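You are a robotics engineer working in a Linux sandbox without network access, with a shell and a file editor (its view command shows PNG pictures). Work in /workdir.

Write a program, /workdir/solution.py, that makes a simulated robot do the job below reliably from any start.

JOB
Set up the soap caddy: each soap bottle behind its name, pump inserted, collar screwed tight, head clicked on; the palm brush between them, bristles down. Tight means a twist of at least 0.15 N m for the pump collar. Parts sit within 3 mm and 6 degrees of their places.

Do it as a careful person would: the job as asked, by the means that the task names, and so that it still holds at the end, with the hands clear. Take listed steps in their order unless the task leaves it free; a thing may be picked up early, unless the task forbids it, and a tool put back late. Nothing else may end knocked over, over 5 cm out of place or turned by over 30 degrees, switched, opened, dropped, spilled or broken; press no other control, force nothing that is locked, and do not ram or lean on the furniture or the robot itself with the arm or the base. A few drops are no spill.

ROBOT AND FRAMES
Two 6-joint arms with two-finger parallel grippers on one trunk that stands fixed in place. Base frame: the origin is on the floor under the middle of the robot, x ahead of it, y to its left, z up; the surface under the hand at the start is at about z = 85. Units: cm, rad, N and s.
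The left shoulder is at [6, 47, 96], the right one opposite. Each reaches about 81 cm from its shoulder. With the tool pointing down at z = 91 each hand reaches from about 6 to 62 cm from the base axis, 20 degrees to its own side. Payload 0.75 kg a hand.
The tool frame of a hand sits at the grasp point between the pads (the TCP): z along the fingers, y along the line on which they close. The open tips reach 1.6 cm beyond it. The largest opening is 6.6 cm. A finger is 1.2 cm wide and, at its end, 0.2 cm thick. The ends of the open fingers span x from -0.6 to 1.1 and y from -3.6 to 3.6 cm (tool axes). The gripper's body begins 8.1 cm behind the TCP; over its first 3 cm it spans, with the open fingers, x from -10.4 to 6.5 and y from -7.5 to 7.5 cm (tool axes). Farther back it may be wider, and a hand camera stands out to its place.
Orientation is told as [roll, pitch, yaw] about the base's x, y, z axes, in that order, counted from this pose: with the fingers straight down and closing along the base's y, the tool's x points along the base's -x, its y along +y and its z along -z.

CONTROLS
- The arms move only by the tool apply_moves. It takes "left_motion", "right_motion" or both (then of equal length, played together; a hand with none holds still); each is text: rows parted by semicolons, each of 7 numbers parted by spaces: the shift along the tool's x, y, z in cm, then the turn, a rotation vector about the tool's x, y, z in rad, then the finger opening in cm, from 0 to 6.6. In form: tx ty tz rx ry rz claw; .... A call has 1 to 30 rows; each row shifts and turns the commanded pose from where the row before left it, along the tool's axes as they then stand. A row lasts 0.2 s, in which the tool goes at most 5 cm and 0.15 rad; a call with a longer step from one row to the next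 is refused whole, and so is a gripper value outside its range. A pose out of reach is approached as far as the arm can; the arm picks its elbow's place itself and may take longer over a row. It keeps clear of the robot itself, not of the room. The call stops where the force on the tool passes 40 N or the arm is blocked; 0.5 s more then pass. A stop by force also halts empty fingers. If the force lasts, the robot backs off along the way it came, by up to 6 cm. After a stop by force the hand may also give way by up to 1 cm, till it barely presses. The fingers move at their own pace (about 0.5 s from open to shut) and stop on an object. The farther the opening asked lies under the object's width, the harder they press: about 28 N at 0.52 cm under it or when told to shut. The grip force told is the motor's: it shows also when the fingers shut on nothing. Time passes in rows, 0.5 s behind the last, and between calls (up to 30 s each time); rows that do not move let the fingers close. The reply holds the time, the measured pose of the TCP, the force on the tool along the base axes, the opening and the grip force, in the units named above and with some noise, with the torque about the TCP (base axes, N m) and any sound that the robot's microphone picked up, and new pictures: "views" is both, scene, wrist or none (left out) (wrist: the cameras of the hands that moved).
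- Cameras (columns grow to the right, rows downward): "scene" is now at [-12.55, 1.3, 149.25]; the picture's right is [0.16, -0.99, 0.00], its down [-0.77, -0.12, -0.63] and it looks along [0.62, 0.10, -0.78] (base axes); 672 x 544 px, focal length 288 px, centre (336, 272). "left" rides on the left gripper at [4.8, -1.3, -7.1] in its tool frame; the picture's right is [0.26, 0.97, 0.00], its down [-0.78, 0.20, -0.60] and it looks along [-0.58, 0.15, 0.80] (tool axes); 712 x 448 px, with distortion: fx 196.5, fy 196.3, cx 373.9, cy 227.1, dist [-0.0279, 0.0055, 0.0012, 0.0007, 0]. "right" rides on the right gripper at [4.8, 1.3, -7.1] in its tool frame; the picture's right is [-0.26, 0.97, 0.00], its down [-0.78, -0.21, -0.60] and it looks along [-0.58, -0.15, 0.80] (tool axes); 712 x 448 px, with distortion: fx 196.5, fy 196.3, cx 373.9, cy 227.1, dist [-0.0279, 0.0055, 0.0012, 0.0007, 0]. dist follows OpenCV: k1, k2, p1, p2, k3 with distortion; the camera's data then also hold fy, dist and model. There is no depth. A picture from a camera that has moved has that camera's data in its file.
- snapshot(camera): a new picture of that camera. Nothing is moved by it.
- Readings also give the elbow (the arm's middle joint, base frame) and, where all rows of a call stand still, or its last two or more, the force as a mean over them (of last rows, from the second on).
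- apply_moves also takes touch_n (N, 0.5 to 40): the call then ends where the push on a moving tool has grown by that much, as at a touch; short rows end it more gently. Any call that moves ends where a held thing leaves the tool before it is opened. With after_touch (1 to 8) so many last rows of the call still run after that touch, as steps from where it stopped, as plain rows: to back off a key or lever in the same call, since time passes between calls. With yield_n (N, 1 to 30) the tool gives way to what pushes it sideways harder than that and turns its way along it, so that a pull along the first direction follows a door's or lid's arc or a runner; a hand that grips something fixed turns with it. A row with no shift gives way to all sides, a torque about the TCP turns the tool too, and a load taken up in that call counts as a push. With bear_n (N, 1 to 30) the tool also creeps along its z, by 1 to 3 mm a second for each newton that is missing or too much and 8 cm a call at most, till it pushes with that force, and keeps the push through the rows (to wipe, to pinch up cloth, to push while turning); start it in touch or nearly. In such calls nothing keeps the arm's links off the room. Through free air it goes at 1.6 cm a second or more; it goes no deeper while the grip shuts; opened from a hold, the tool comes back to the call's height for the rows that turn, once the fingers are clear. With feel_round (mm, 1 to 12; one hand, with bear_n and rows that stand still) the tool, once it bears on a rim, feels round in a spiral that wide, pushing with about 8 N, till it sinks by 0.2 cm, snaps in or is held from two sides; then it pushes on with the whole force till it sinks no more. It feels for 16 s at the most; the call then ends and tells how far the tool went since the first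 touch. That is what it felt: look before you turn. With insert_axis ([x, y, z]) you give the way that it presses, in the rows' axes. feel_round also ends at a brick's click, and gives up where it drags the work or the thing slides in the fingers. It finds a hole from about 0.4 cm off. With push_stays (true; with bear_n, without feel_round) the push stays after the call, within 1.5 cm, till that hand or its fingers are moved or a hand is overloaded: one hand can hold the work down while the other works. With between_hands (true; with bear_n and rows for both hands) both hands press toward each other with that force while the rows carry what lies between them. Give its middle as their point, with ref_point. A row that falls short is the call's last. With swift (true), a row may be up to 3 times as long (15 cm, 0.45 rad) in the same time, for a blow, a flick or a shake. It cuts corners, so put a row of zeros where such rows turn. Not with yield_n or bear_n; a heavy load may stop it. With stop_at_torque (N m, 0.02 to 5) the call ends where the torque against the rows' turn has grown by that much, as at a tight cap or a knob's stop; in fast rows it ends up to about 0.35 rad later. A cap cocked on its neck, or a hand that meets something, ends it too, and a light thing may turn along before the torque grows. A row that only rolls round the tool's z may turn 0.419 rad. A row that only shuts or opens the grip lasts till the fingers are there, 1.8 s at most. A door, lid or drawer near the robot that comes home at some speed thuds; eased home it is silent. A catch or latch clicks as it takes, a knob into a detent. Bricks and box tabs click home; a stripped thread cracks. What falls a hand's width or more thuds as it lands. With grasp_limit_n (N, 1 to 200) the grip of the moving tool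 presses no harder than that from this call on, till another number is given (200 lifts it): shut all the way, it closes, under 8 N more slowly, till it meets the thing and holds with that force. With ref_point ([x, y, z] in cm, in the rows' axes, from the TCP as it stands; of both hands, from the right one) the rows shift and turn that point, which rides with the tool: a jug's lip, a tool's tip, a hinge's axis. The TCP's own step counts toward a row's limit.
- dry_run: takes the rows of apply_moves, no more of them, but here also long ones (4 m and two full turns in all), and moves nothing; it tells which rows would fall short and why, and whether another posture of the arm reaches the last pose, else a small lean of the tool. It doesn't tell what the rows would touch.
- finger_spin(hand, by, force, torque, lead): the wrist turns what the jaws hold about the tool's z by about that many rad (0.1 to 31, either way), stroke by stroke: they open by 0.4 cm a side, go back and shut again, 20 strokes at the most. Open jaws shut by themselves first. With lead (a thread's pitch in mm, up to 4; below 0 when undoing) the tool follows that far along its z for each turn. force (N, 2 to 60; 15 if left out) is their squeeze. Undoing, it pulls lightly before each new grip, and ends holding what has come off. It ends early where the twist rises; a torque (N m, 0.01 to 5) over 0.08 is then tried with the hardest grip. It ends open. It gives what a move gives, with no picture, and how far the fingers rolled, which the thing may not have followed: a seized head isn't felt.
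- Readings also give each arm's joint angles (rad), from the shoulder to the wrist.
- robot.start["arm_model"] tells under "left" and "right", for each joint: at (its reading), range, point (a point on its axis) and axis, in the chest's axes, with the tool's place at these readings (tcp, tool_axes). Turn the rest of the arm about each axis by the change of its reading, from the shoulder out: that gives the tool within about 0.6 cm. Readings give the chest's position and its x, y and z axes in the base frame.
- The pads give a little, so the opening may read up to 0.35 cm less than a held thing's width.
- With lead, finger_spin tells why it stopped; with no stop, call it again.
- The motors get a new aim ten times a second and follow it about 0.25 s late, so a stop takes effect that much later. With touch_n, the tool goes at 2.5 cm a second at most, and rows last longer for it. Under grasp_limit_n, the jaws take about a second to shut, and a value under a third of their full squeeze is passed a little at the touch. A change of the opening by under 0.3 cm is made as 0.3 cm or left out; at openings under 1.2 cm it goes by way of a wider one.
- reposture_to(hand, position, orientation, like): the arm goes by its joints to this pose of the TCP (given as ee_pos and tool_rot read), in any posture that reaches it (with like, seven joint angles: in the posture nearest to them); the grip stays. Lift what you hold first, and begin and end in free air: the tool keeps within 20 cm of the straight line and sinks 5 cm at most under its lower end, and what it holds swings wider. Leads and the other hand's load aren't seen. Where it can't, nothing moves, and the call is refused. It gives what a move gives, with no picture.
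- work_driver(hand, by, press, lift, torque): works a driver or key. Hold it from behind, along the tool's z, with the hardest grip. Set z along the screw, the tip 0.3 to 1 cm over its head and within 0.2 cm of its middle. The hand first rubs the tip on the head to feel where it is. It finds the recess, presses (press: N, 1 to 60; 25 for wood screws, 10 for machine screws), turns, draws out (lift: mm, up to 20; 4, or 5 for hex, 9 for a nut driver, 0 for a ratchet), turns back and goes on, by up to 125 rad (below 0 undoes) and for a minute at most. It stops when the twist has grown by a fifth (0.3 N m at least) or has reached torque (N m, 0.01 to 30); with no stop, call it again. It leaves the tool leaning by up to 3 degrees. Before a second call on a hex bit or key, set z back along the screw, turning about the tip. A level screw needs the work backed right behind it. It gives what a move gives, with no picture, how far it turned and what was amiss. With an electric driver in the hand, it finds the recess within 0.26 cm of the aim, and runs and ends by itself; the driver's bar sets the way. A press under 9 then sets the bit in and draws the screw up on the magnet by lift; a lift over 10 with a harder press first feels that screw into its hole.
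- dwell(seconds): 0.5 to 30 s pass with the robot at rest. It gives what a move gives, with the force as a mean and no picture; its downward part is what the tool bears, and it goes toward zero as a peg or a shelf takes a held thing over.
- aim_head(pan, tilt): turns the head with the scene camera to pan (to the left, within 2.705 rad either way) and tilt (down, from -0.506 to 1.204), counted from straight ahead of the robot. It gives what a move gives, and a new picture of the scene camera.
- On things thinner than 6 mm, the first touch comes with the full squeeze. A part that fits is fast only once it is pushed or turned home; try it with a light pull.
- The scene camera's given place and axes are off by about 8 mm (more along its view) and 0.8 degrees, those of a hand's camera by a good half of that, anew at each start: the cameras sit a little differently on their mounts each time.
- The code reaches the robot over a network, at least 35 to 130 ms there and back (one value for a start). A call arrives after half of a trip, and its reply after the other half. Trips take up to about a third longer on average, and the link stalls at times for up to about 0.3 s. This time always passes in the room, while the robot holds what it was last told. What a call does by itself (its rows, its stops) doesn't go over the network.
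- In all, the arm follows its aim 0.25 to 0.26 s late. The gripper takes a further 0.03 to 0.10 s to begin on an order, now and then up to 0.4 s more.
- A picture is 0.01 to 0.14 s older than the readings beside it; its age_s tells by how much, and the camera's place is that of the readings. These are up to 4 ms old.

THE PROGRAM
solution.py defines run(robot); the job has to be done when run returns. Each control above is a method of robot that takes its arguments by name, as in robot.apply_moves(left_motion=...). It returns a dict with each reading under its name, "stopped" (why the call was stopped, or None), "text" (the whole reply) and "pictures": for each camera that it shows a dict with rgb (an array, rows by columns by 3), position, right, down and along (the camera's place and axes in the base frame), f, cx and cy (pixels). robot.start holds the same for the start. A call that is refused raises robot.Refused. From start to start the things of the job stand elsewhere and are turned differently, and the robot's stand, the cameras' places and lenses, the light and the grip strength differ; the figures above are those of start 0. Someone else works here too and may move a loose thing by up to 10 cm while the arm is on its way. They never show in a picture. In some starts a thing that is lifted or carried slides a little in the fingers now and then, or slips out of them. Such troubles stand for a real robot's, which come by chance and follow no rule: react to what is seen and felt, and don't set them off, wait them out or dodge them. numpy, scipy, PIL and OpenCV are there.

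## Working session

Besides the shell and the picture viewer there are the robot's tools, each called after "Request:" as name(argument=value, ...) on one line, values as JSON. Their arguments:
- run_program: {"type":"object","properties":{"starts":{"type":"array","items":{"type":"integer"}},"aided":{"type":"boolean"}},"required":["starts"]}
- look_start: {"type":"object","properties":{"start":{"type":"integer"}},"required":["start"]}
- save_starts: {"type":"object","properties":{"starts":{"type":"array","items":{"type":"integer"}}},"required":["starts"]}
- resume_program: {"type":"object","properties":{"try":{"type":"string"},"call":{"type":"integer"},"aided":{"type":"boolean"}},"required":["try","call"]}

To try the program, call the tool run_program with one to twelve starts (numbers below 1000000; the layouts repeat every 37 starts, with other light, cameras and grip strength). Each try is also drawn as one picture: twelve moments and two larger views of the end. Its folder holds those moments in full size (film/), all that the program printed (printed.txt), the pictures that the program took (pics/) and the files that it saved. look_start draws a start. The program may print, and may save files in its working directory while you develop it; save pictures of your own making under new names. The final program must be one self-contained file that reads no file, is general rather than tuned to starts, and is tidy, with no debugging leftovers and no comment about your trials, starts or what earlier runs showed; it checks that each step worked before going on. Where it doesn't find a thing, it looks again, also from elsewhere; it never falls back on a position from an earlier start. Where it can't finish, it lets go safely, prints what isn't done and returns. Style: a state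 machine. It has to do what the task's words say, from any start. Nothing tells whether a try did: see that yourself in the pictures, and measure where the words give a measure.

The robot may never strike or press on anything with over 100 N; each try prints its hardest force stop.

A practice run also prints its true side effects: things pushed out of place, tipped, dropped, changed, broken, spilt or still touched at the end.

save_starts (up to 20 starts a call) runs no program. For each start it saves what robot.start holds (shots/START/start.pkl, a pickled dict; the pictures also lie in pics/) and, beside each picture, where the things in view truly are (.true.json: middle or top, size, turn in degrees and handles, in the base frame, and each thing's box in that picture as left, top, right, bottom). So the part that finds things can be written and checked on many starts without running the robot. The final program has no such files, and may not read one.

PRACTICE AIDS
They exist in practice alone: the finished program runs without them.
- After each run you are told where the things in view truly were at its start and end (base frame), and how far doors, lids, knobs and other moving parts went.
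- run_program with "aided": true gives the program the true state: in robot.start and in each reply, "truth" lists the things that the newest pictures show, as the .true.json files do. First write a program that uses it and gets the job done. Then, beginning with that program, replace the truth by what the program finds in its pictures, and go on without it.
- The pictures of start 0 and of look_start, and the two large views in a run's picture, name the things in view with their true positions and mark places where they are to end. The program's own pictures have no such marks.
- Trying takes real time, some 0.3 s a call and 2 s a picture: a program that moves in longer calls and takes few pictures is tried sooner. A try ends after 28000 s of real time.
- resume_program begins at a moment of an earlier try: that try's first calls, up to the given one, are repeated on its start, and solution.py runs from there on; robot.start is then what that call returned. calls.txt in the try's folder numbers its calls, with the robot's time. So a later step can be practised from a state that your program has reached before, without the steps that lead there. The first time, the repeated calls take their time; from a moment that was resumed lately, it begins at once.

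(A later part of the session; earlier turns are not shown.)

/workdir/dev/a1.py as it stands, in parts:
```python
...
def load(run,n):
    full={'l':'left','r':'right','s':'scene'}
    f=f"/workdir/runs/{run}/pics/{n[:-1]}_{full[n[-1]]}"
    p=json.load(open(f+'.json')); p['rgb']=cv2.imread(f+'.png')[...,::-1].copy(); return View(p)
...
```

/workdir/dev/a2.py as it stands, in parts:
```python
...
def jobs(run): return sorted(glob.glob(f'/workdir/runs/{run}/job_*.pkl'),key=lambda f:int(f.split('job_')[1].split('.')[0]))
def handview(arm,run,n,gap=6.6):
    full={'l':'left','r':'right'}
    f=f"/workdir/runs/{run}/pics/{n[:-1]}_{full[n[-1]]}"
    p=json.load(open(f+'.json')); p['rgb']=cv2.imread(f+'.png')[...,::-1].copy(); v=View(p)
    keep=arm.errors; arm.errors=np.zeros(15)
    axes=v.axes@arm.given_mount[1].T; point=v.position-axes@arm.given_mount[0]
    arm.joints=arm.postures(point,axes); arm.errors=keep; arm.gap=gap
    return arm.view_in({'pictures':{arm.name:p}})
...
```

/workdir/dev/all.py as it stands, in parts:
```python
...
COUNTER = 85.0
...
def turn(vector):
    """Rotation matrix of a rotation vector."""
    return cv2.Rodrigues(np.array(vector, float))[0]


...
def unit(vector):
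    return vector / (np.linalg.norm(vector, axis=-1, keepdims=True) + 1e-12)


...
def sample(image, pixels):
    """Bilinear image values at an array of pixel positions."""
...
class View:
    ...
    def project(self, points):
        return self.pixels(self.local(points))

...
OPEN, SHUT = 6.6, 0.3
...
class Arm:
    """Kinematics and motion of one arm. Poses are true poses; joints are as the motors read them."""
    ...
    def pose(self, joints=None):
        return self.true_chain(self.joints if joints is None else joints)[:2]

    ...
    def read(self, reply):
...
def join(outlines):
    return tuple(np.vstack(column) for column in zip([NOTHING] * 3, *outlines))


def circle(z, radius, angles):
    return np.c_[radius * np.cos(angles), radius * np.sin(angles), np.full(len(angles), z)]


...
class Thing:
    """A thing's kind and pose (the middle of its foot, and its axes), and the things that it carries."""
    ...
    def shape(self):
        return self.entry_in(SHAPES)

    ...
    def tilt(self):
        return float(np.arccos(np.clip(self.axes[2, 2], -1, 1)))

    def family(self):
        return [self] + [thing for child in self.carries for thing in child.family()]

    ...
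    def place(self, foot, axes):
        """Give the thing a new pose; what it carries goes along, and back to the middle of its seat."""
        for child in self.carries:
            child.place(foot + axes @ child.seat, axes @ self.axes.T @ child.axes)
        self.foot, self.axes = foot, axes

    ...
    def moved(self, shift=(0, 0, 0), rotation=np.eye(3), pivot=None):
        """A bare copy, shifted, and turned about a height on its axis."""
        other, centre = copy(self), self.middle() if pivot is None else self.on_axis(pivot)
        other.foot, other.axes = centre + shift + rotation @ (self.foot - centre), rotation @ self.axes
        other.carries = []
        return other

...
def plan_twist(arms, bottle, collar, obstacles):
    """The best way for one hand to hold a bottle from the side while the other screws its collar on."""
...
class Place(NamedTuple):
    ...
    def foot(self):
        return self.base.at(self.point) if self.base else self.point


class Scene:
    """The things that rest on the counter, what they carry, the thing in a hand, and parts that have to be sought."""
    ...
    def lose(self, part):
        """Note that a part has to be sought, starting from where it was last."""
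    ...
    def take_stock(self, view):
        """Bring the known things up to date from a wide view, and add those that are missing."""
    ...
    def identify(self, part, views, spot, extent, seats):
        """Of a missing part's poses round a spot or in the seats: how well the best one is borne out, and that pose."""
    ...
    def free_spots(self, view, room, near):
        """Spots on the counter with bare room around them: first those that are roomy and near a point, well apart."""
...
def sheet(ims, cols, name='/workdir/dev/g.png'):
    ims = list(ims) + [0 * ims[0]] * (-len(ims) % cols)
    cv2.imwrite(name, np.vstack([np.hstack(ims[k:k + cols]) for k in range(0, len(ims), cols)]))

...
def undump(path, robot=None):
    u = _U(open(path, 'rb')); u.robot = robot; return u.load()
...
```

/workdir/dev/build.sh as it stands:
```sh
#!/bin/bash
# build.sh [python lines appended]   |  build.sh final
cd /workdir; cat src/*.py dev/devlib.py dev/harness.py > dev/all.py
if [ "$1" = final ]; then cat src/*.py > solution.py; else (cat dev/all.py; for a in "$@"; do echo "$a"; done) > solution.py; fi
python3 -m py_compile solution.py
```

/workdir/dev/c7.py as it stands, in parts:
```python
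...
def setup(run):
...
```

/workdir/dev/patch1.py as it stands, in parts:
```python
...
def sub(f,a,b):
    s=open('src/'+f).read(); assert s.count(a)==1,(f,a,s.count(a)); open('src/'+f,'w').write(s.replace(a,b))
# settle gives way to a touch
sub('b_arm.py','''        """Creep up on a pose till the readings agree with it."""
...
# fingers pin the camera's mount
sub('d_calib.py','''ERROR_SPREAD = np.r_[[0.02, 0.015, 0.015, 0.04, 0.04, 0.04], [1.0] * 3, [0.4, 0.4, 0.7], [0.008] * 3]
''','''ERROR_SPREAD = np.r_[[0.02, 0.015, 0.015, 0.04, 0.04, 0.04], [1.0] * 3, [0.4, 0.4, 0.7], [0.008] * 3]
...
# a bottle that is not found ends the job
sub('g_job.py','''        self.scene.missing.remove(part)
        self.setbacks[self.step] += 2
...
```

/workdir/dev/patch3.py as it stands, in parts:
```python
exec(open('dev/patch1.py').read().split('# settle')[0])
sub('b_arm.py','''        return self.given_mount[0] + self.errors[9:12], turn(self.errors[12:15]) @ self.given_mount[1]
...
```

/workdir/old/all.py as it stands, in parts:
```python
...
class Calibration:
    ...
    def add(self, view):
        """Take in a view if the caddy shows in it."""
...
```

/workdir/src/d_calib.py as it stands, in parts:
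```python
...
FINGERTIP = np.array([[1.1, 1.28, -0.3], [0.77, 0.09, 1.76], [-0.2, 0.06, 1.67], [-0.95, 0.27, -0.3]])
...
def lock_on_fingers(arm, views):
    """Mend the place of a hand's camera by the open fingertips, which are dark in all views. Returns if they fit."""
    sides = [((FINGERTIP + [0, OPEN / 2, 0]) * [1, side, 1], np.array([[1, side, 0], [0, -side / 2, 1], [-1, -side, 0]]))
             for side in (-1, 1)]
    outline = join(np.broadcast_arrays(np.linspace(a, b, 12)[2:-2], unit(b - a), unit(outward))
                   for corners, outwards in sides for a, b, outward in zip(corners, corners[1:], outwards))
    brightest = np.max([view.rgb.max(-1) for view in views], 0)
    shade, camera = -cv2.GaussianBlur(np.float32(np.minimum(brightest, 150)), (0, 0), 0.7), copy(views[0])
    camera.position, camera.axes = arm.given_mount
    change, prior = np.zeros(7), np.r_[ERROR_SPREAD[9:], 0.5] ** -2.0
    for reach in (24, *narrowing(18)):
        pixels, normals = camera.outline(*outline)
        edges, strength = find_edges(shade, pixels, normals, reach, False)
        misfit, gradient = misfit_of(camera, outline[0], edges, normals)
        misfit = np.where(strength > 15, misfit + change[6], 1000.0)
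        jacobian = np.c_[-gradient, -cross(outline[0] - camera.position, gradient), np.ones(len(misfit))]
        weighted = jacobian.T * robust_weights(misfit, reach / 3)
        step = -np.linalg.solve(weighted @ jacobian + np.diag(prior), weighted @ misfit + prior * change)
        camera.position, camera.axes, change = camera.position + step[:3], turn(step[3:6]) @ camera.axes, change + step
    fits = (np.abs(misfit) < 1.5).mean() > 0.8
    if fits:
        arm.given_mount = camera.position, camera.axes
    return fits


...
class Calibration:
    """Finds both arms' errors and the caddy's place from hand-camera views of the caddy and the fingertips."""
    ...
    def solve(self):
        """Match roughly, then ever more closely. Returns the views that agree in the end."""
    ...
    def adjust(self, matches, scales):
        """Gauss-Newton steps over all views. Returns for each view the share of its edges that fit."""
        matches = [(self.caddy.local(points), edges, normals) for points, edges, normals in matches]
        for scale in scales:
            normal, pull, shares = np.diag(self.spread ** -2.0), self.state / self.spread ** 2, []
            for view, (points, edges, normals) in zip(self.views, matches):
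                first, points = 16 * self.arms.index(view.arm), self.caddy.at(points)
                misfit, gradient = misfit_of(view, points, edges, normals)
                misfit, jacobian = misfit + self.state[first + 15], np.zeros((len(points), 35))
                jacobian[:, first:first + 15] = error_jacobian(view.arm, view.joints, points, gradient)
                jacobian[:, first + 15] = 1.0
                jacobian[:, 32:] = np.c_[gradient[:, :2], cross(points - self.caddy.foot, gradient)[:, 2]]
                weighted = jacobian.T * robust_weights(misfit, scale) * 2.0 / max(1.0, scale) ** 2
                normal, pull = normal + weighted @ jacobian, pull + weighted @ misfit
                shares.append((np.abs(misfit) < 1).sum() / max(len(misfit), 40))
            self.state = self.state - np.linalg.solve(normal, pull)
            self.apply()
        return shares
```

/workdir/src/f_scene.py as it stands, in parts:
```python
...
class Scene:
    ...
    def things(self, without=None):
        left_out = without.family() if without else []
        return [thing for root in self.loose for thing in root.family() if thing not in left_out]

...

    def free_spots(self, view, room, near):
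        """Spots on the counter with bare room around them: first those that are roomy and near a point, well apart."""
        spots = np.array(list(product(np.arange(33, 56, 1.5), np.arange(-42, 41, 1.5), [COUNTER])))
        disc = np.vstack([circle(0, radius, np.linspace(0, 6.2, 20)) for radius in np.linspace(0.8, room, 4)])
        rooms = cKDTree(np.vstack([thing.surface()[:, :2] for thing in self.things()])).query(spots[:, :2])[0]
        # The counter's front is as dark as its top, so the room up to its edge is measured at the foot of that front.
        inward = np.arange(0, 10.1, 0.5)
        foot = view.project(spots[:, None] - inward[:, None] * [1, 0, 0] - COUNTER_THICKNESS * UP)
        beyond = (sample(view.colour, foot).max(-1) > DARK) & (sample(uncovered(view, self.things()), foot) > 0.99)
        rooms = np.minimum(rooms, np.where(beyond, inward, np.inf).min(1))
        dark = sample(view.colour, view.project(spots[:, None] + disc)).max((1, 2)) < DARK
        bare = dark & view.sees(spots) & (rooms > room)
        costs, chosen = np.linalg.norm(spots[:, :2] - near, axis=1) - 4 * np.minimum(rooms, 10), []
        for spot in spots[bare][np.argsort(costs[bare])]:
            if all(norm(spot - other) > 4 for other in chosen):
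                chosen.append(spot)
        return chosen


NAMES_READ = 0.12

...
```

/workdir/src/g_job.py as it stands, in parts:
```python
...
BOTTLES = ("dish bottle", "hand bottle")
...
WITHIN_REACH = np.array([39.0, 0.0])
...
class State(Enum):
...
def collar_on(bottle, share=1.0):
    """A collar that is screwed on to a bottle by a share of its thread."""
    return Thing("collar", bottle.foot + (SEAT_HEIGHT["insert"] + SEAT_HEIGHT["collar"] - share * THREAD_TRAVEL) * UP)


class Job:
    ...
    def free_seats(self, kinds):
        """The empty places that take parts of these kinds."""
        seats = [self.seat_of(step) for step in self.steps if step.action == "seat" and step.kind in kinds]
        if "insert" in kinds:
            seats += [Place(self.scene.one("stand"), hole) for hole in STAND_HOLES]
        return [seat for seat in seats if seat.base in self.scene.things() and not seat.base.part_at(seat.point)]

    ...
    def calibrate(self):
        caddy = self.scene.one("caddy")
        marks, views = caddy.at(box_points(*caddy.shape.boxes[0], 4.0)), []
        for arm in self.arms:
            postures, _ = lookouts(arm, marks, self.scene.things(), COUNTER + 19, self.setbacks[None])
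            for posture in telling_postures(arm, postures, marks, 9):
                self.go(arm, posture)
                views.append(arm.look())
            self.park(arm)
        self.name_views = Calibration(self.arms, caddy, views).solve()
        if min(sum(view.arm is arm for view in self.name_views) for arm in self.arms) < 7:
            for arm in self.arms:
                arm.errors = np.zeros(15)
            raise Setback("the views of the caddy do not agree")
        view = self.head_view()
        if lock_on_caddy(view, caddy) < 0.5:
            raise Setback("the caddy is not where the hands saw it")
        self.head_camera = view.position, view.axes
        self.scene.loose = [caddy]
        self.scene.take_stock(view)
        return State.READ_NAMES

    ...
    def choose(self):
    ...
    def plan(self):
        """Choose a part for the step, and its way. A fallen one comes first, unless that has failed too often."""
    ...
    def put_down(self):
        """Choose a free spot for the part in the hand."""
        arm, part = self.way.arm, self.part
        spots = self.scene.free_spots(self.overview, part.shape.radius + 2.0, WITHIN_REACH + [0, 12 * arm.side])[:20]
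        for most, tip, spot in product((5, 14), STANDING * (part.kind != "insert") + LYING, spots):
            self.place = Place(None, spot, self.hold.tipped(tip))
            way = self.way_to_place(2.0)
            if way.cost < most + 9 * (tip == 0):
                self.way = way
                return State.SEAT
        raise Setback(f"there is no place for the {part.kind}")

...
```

View /workdir/dev/g.png

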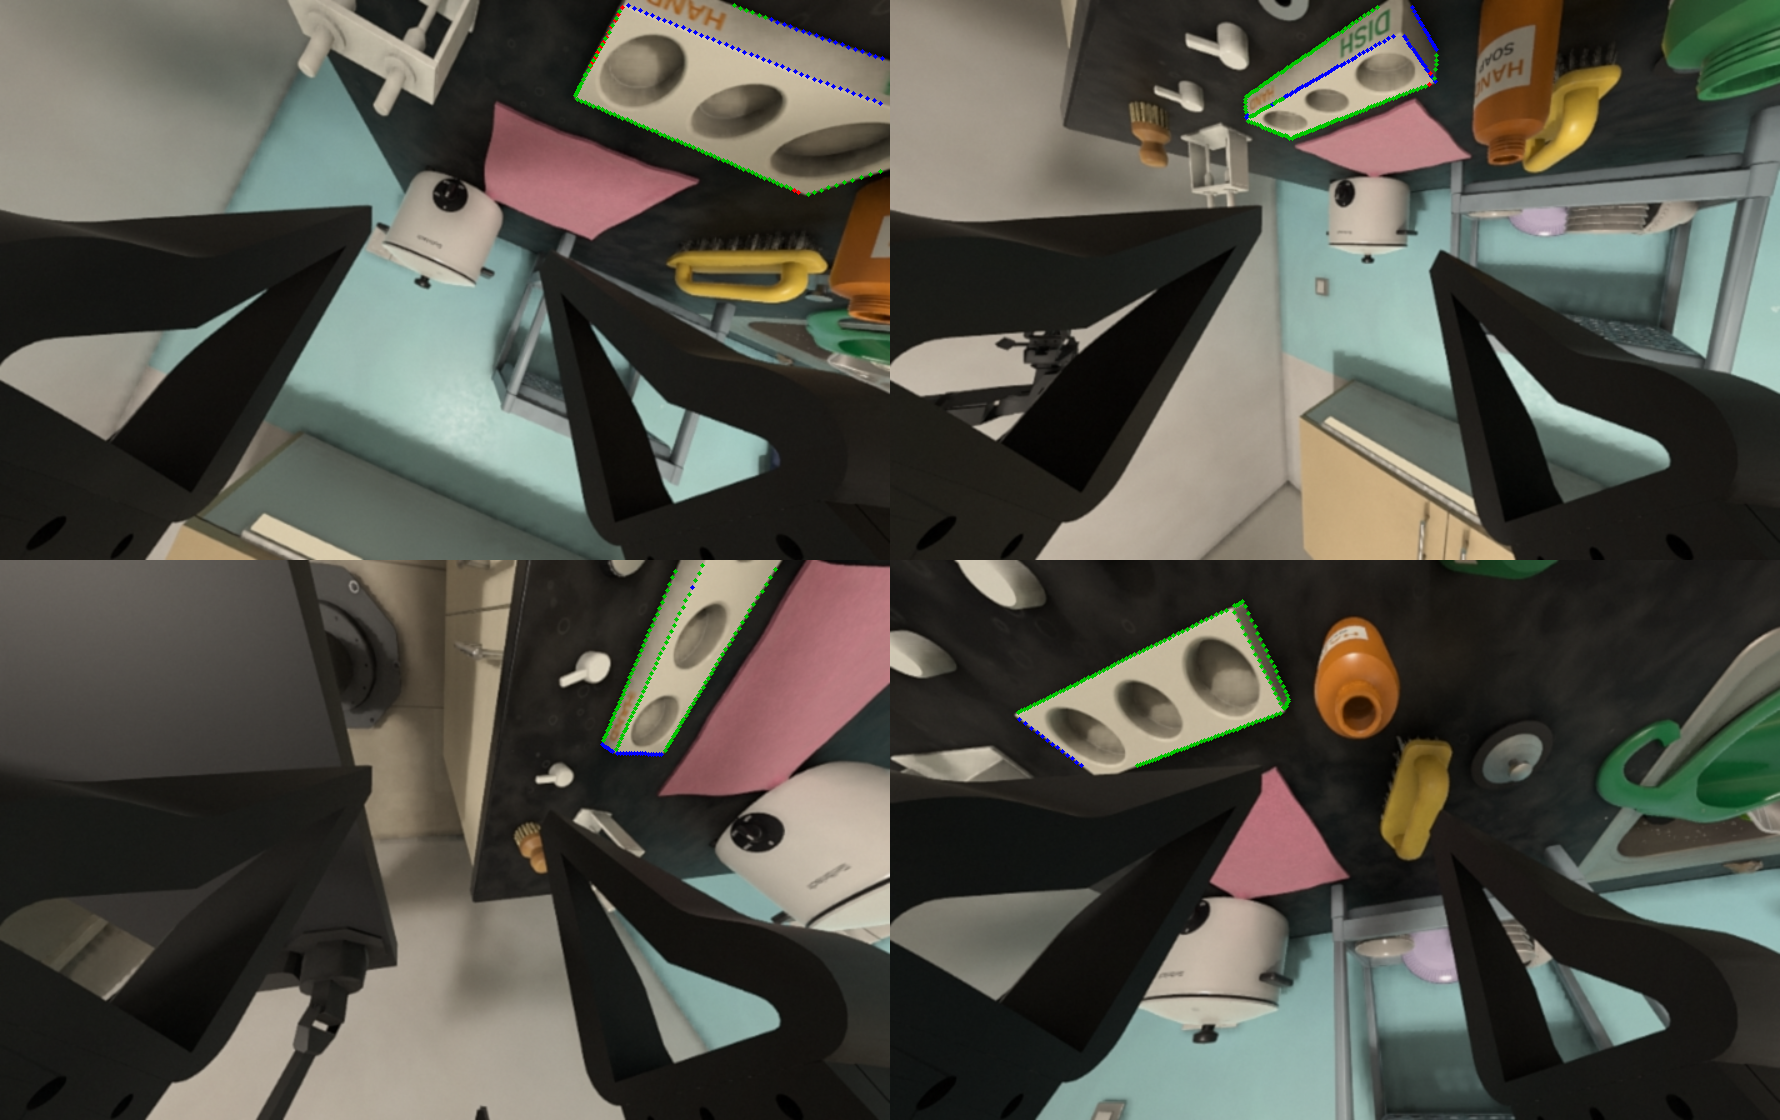

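```bash
cd /workdir && python3 - <<'E'
exec(open('dev/patch1.py').read().split('# settle')[0])
sub('d_calib.py','shares.append((np.abs(misfit) < 1).sum() / max(len(misfit), 40))','shares.append((np.abs(misfit) < 1.5).sum() / max(len(misfit), 40))')
sub('g_job.py','for arm in self.arms) < 7:','for arm in self.arms) < 8:')
E
bash dev/build.sh && cat > dev/c10.py <<'E'
exec(open('/workdir/dev/c7.py').read().split("PLANS=")[0])
def one(run):
    job,views,truth=setup(run); c=Calibration(job.arms,job.scene.one('caddy').moved(),views); return run,np.sort(solve(c,(.26,.2,.1,.06)))[:3].round(2)
with Pool(2) as P: print(*P.map(one,['046_start18','030_start8','030_start4','031_start37','049_start1024','038_start17']),sep='\n')
# the pictures of the failed calibration, with noise
names='007l 009l 012l 014l 017l 020l 024l 027l 029l 033r 036r 038r 041r 043r 047r 050r 052r 055r'.split()
run='051_start1054'; ref='053_start1054'
sc=Scene(); sc.take_stock(load(run,'004s')); c0=sc.one('caddy')
job0,_=undump([f for f in jobs(ref) if 'CALIBRATE' in f][0]); arms=dict(zip('lr',job0.arms)); given=[a.given_mount for a in job0.arms]
views=[handview(arms[n[-1]],run,n) for n in names]; J=[v.joints for v in views]
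q=np.array([ 0.6,0.4,1.1,0,1.2,0.])
def trial(seed):
    rng=np.random.default_rng(seed)
    for a,g in zip(job0.arms,given): a.given_mount=g
    for v,j in zip(views,J): v.joints=j+rng.normal(0,0.0005,6)+np.r_[rng.normal(0,.001,3),0,0,0]*(seed%2)
    caddy=c0.moved(); ok=Calibration(job0.arms,caddy,views).solve(); return np.r_[job0.arms[0].pose(q)[0]-caddy.foot,len(ok)]
with Pool(2) as P: r=np.array(P.map(trial,range(20)))
print(r[:,3],r[:,:3].std(0),np.abs(r[:,:3]-np.median(r[:,:3],0)).max(0))
E
python3 dev/c10.py
cat > dev/c11.py <<'E'
exec(open('/workdir/dev/a2.py').read().split("\nif __name__")[0])
def oldmount(self): return self.given_mount[0] + self.errors[9:12], turn(self.errors[12:15]) @ self.given_mount[1]
Arm.mount=oldmount
run='051_start1050'; ref='053_start1050'
job,_=undump([f for f in jobs(ref) if 'CHOOSE' in f and int(f.split('job_')[1].split('.')[0])>550][0]); arms=dict(zip('lr',job.arms))
caddy=job.scene.one('caddy'); caddy.place(caddy.foot+[0,-.3,0],caddy.axes)
b=job.scene.one('hand bottle'); print([t.kind for t in b.family()],b.foot); job.scene.lose(b); seats=job.free_seats(job.holes)
for names,ext in (('588r 591r 594r 596r',12.),('599r 601r 603r 605r',2.5),('627l 629l 634l 636l',12.)):
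    V=[handview(arms[n[-1]],run,n) for n in names.split()]; t=time.time()
    s,p=job.scene.identify(b,V,np.r_[b.foot[:2],85],ext,seats); print(names,round(s,2),p.foot,round(p.tilt(),2),round(time.time()-t,1))
ims=[]
for ref in ('053_start1050','053_start1054','046_start11','046_start32','046_start21','046_start16'):
    job,_=undump([f for f in jobs(ref) if 'CHOOSE' in f][1]); v=job.overview; im=v.rgb[...,::-1].copy()
    for k,p in enumerate(job.scene.free_spots(v,4.5,WITHIN_REACH)[:20]): cv2.circle(im,tuple(np.int32(v.project(p))),5 if k==0 else 2,(0,0,255),-1)
    sp=job.scene.free_spots(v,3.25,WITHIN_REACH+[0,12]); cv2.circle(im,tuple(np.int32(v.project(sp[0]))),5,(255,200,0),-1); print(ref,len(job.scene.free_spots(v,4.5,WITHIN_REACH)),len(job.scene.free_spots(v,6.5,WITHIN_REACH)),sp[0])
    ims.append(im[130:430,40:640])
sheet(ims,3)
E
python3 dev/c11.py
```

```text
('046_start18', array([0.8 , 0.89, 0.92]))
('030_start8', array([0.96, 0.96, 0.97]))
('030_start4', array([0.75, 0.94, 0.95]))
('031_start37', array([0.92, 0.94, 0.98]))
('049_start1024', array([0.78, 0.99, 1.  ]))
('038_start17', array([0.91, 0.92, 0.95]))
[18. 17. 18. 18. 18. 18. 18. 18. 18. 18. 18. 17. 18. 17. 18. 18. 18. 18. 18. 18.] [0.058 0.042 0.036] [0.14 0.1  0.11]
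['hand bottle', 'insert', 'collar'] [57.882 -7.482 85.786]
588r 591r 594r 596r 0.68 [57.941 -7.39  85.798] 0.0 18.6
599r 601r 603r 605r 0.64 [57.947 -7.35  85.792] 0.0 12.4
627l 629l 634l 636l 0.57 [58.929 -8.621 85.744] 0.05 19.8
053_start1050 25 15 [46.5 30.  85. ]
053_start1054 11 5 [40.5 13.5 85. ]
046_start11 27 21 [40.5 28.5 85. ]
046_start32 23 16 [36.  31.5 85. ]
046_start21 28 11 [40.5 13.5 85. ]
046_start16 25 12 [42.  10.5 85. ]
```

View /workdir/dev/g.png

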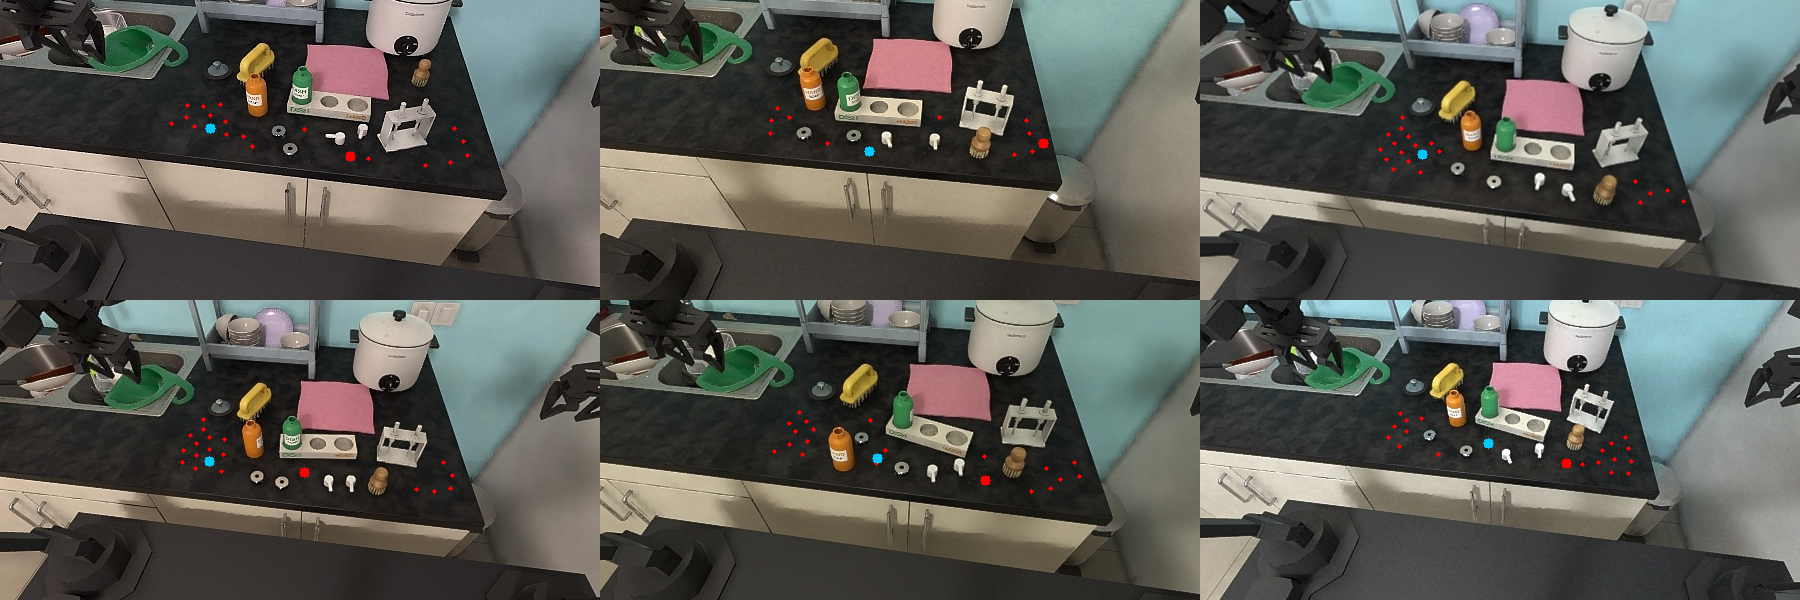

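```bash
cd /workdir && python3 - <<'E'
exec(open('dev/patch1.py').read().split('# settle')[0])
sub('g_job.py','''        """Choose a free spot for the part in the hand."""
        arm, part = self.way.arm, self.part
        spots = self.scene.free_spots(self.overview, part.shape.radius + 2.0, WITHIN_REACH + [0, 12 * arm.side])[:20]
''','''        """Choose a free spot for the part in the hand, if possible one on which it has room to topple."""
        arm, part = self.way.arm, self.part
        spots = [spot for size in (part.shape.height / 2 + 1.0, part.shape.radius)
                 for spot in self.scene.free_spots(self.overview, size + 2.0, WITHIN_REACH + [6, 12 * arm.side])[:14]]
''')
E
bash dev/build.sh && cat > dev/c12.py <<'E'
exec(open('/workdir/dev/a2.py').read().split("\nif __name__")[0])
from multiprocessing import Pool
cv2.setNumThreads(1)
src=open('/workdir/dev/src_v2/f_scene.py').read(); a=src.index('    def free_spots'); b=src.index('NAMES_READ =')
import textwrap; exec(textwrap.dedent(src[a:b])); old,new=free_spots,Scene.free_spots
def one(f):
    out=[]
    for fn in (old,new):
        Scene.free_spots=fn; job,_=undump(f)
        try:
            st=job.choose()
            if st is State.PLAN: job.plan()
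            out.append(f"{job.part.kind} {job.place.foot()[:2]} {bool(job.place.base)} {job.way.cost:.1f}")
            if job.part.kind in BOTTLES and job.step.kind=='collar':
                m=Thing(job.part.kind,job.place.foot()); out[-1]+=' twist %.1f'%plan_twist(job.arms,m,collar_on(m),job.scene.things(job.part)+[m]).cost
        except Exception as e: out.append(repr(e))
    print(f[14:],job.step,'|',out[0],'|',out[1],flush=True)
todo=[]; seen=set()
for f in sorted(glob.glob('/workdir/runs/0[3-5]*/job_*.PICK.pkl'),reverse=True):
    try: job,_=undump(f)
    except Exception: continue
    key=(int(f.split('start')[1].split('/')[0])%37,job.part.kind)
    if not job.place.base and not job.part.fallen and key not in seen and os.path.exists(f.replace('PICK','CHOOSE')): seen.add(key); todo.append(f.replace('PICK','CHOOSE'))
print(len(todo))
with Pool(2) as P: P.map(one,todo[:24],1)
E
time timeout 560 python3 dev/c12.py
```

```text
6
053_start1050/job_389.CHOOSE.pkl seat the collar of the hand bottle | hand bottle [39.  0.] False 1.4 twist 3.8 | hand bottle [42. -6.] False 1.4 twist 3.7
053_start1054/job_127.CHOOSE.pkl seat the collar of the dish bottle | dish bottle [39.  3.] False 1.4 twist 3.3 | dish bottle [53.45   5.475] True 1.4 twist 8.8
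030_start6/job_404.CHOOSE.pkl seat the collar of the hand bottle | hand bottle [ 34.5 -18. ] False 1.2 twist 2.9 | hand bottle [43.5  4.5] False 1.3 twist 3.7
038_start17/job_117.CHOOSE.pkl seat the collar of the dish bottle | dish bottle [34.5  9. ] False 1.7 twist 3.1 | dish bottle [36.  9.] False 1.7 twist 3.5
030_start6/job_168.CHOOSE.pkl seat the collar of the dish bottle | dish bottle [ 34.5 -18. ] False 1.4 twist 2.9 | dish bottle [ 37.5 -10.5] False 1.4 twist 3.2
030_start0/job_475.CHOOSE.pkl seat the collar of the hand bottle | collar [34.5 -6. ] False 1.1 | collar [39. -6.] False 1.2
real	1m45.258s
user	1m46.935s
sys	0m4.457s
```

```bash
cd /workdir && python3 - <<'E'
exec(open('dev/patch1.py').read().split('# settle')[0])
sub('f_scene.py','''        # The counter's front is as dark as its top, so the room up to its edge is measured at the foot of that front.
''','''        # The counter's front is as dark as its top, so its edge is sought at its foot. Hands may reach over that edge.
''')
sub('f_scene.py','rooms = np.minimum(rooms, np.where(beyond, inward, np.inf).min(1))','rooms = np.minimum(rooms, np.where(beyond, inward + 1.0, np.inf).min(1))')
E
bash dev/build.sh && sed -i 's/for fn in (old,new):/for fn in (new,new)[:1]:/; s/,out\[0\],.|.,out\[1\]/,out[0]/' dev/c12.py && timeout 560 python3 dev/c12.py; awk 'length>120{print FILENAME": "FNR}' src/*.py
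```

```text
6
053_start1050/job_389.CHOOSE.pkl seat the collar of the hand bottle | hand bottle [40.5 -1.5] False 1.4 twist 3.8
053_start1054/job_127.CHOOSE.pkl seat the collar of the dish bottle | dish bottle [53.45   5.475] True 1.4 twist 8.8
030_start6/job_404.CHOOSE.pkl seat the collar of the hand bottle | hand bottle [43.5  4.5] False 1.3 twist 3.7
038_start17/job_117.CHOOSE.pkl seat the collar of the dish bottle | dish bottle [34.5  9. ] False 1.7 twist 3.1
030_start0/job_475.CHOOSE.pkl seat the collar of the hand bottle | collar [39. -6.] False 1.2
030_start6/job_168.CHOOSE.pkl seat the collar of the dish bottle | dish bottle [ 37.5 -10.5] False 1.4 twist 3.2
src/d_calib.py: 42
```

```bash
cd /workdir && cat > dev/c13.py <<'E'
exec(open('/workdir/dev/a2.py').read().split("\nif __name__")[0])
job,_=undump('/workdir/runs/053_start1054/job_127.CHOOSE.pkl'); v=job.overview; s=job.scene
print([(t.kind,t.foot[:2].round(1).tolist()) for t in s.loose])
for y in (-10,3,20):
    xs=np.arange(28,42,1.); print(y,[int(sample(v.colour,v.project(np.array([[x,y,82.]]))).max()) for x in xs])
print(np.array(s.free_spots(v,4.5,WITHIN_REACH))[:,:2].tolist())
im=v.rgb[...,::-1].copy()
for x in range(30,44,2):
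    for y in (-10,3,20): cv2.circle(im,tuple(np.int32(v.project(np.array([x,y,85.])))),1,(0,0,255),-1)
cv2.imwrite('/workdir/dev/g.png',cv2.resize(im[200:340,200:480],None,fx=4,fy=4))
E
python3 dev/c13.py
```

```text
[('caddy', [53.4, 13.0]), ('stand', [53.3, -13.8]), ('hand bottle', [55.5, 30.8]), ('brush', [43.5, -12.4]), ('collar', [43.9, 18.0]), ('collar', [43.5, 30.0]), ('head', [44.7, 10.0]), ('head', [45.5, -1.6]), ('scrubber', [69.5, 33.6])]
-10 [171, 178, 177, 179, 182, 184, 185, 180, 170, 27, 27, 42, 38, 38]
3 [171, 177, 177, 179, 177, 177, 175, 176, 173, 19, 19, 45, 45, 43]
20 [179, 184, 185, 186, 187, 189, 188, 185, 190, 33, 30, 50, 42, 40]
[[45.0, -27.0], [42.0, -22.5], [54.0, -3.0], [49.5, -27.0], [48.0, 40.5], [40.5, 24.0], [46.5, -22.5], [54.0, -25.5], [43.5, 40.5], [52.5, 40.5], [49.5, 36.0], [40.5, 36.0]]
```

View /workdir/dev/g.png

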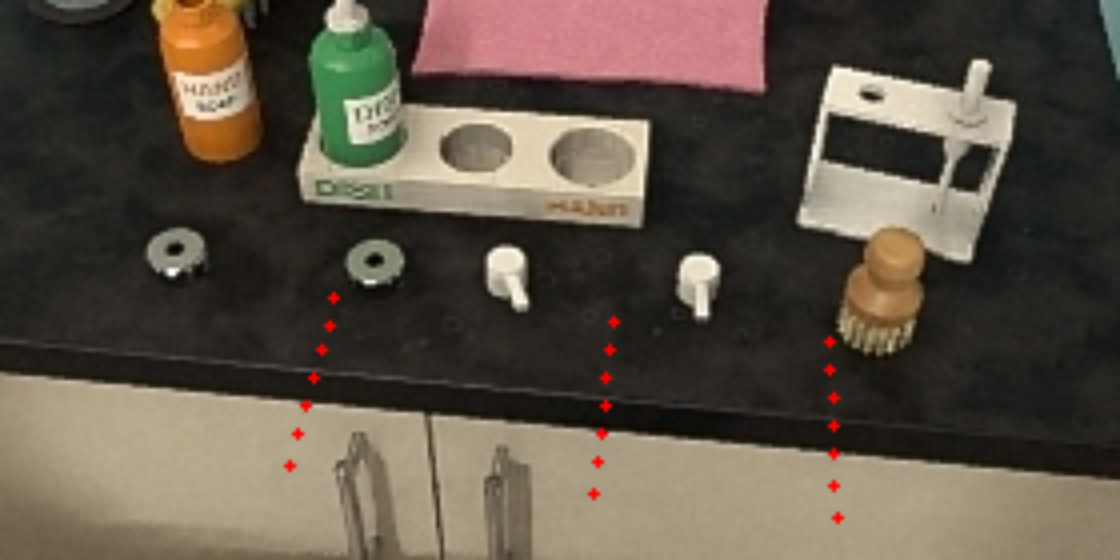

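```bash
cd /workdir && python3 - <<'E'
exec(open('dev/patch1.py').read().split('# settle')[0])
sub('f_scene.py','np.array(list(product(np.arange(33, 56, 1.5), np.arange(-42, 41, 1.5), [COUNTER])))','np.array(list(product(range(33, 56), range(-42, 41), [COUNTER])))')
sub('d_calib.py','''    sides = [((FINGERTIP + [0, OPEN / 2, 0]) * [1, side, 1], np.array([[1, side, 0], [0, -side / 2, 1], [-1, -side, 0]]))
             for side in (-1, 1)]
    outline = join(np.broadcast_arrays(np.linspace(a, b, 12)[2:-2], unit(b - a), unit(outward))
                   for corners, outwards in sides for a, b, outward in zip(corners, corners[1:], outwards))
''','''    corners, outward = FINGERTIP + [0, OPEN / 2, 0], unit(np.array([[1, 1, 0], [0, -0.5, 1], [-1, -1, 0]]))
    finger = join(np.broadcast_arrays(np.linspace(a, b, 12)[2:-2], unit(b - a), way)
                  for a, b, way in zip(corners, corners[1:], outward))
    outline = join([finger, [part * [1, -1, 1] for part in finger]])
''')
E
bash dev/build.sh && timeout 500 python3 dev/c12.py && python3 dev/c10.py | tail -3; awk 'length>120{print FILENAME": "FNR}' src/*.py
```

```text
6
053_start1054/job_127.CHOOSE.pkl seat the collar of the dish bottle | dish bottle [40.  3.] False 1.4 twist 3.4
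053_start1050/job_389.CHOOSE.pkl seat the collar of the hand bottle | hand bottle [41. -7.] False 1.5 twist 3.2
030_start6/job_404.CHOOSE.pkl seat the collar of the hand bottle | hand bottle [43.  5.] False 1.3 twist 3.8
038_start17/job_117.CHOOSE.pkl seat the collar of the dish bottle | dish bottle [35.  9.] False 1.7 twist 3.1
030_start0/job_475.CHOOSE.pkl seat the collar of the hand bottle | collar [39. -6.] False 1.2
030_start6/job_168.CHOOSE.pkl seat the collar of the dish bottle | dish bottle [ 37. -11.] False 1.4 twist 3.2
('049_start1024', array([0.78, 0.99, 1.  ]))
('038_start17', array([0.91, 0.92, 0.95]))
[18. 17. 18. 18. 18. 18. 18. 18. 18. 18. 18. 17. 18. 17. 18. 18. 18. 18. 18. 18.] [0.058 0.042 0.036] [0.14 0.1  0.11]
```

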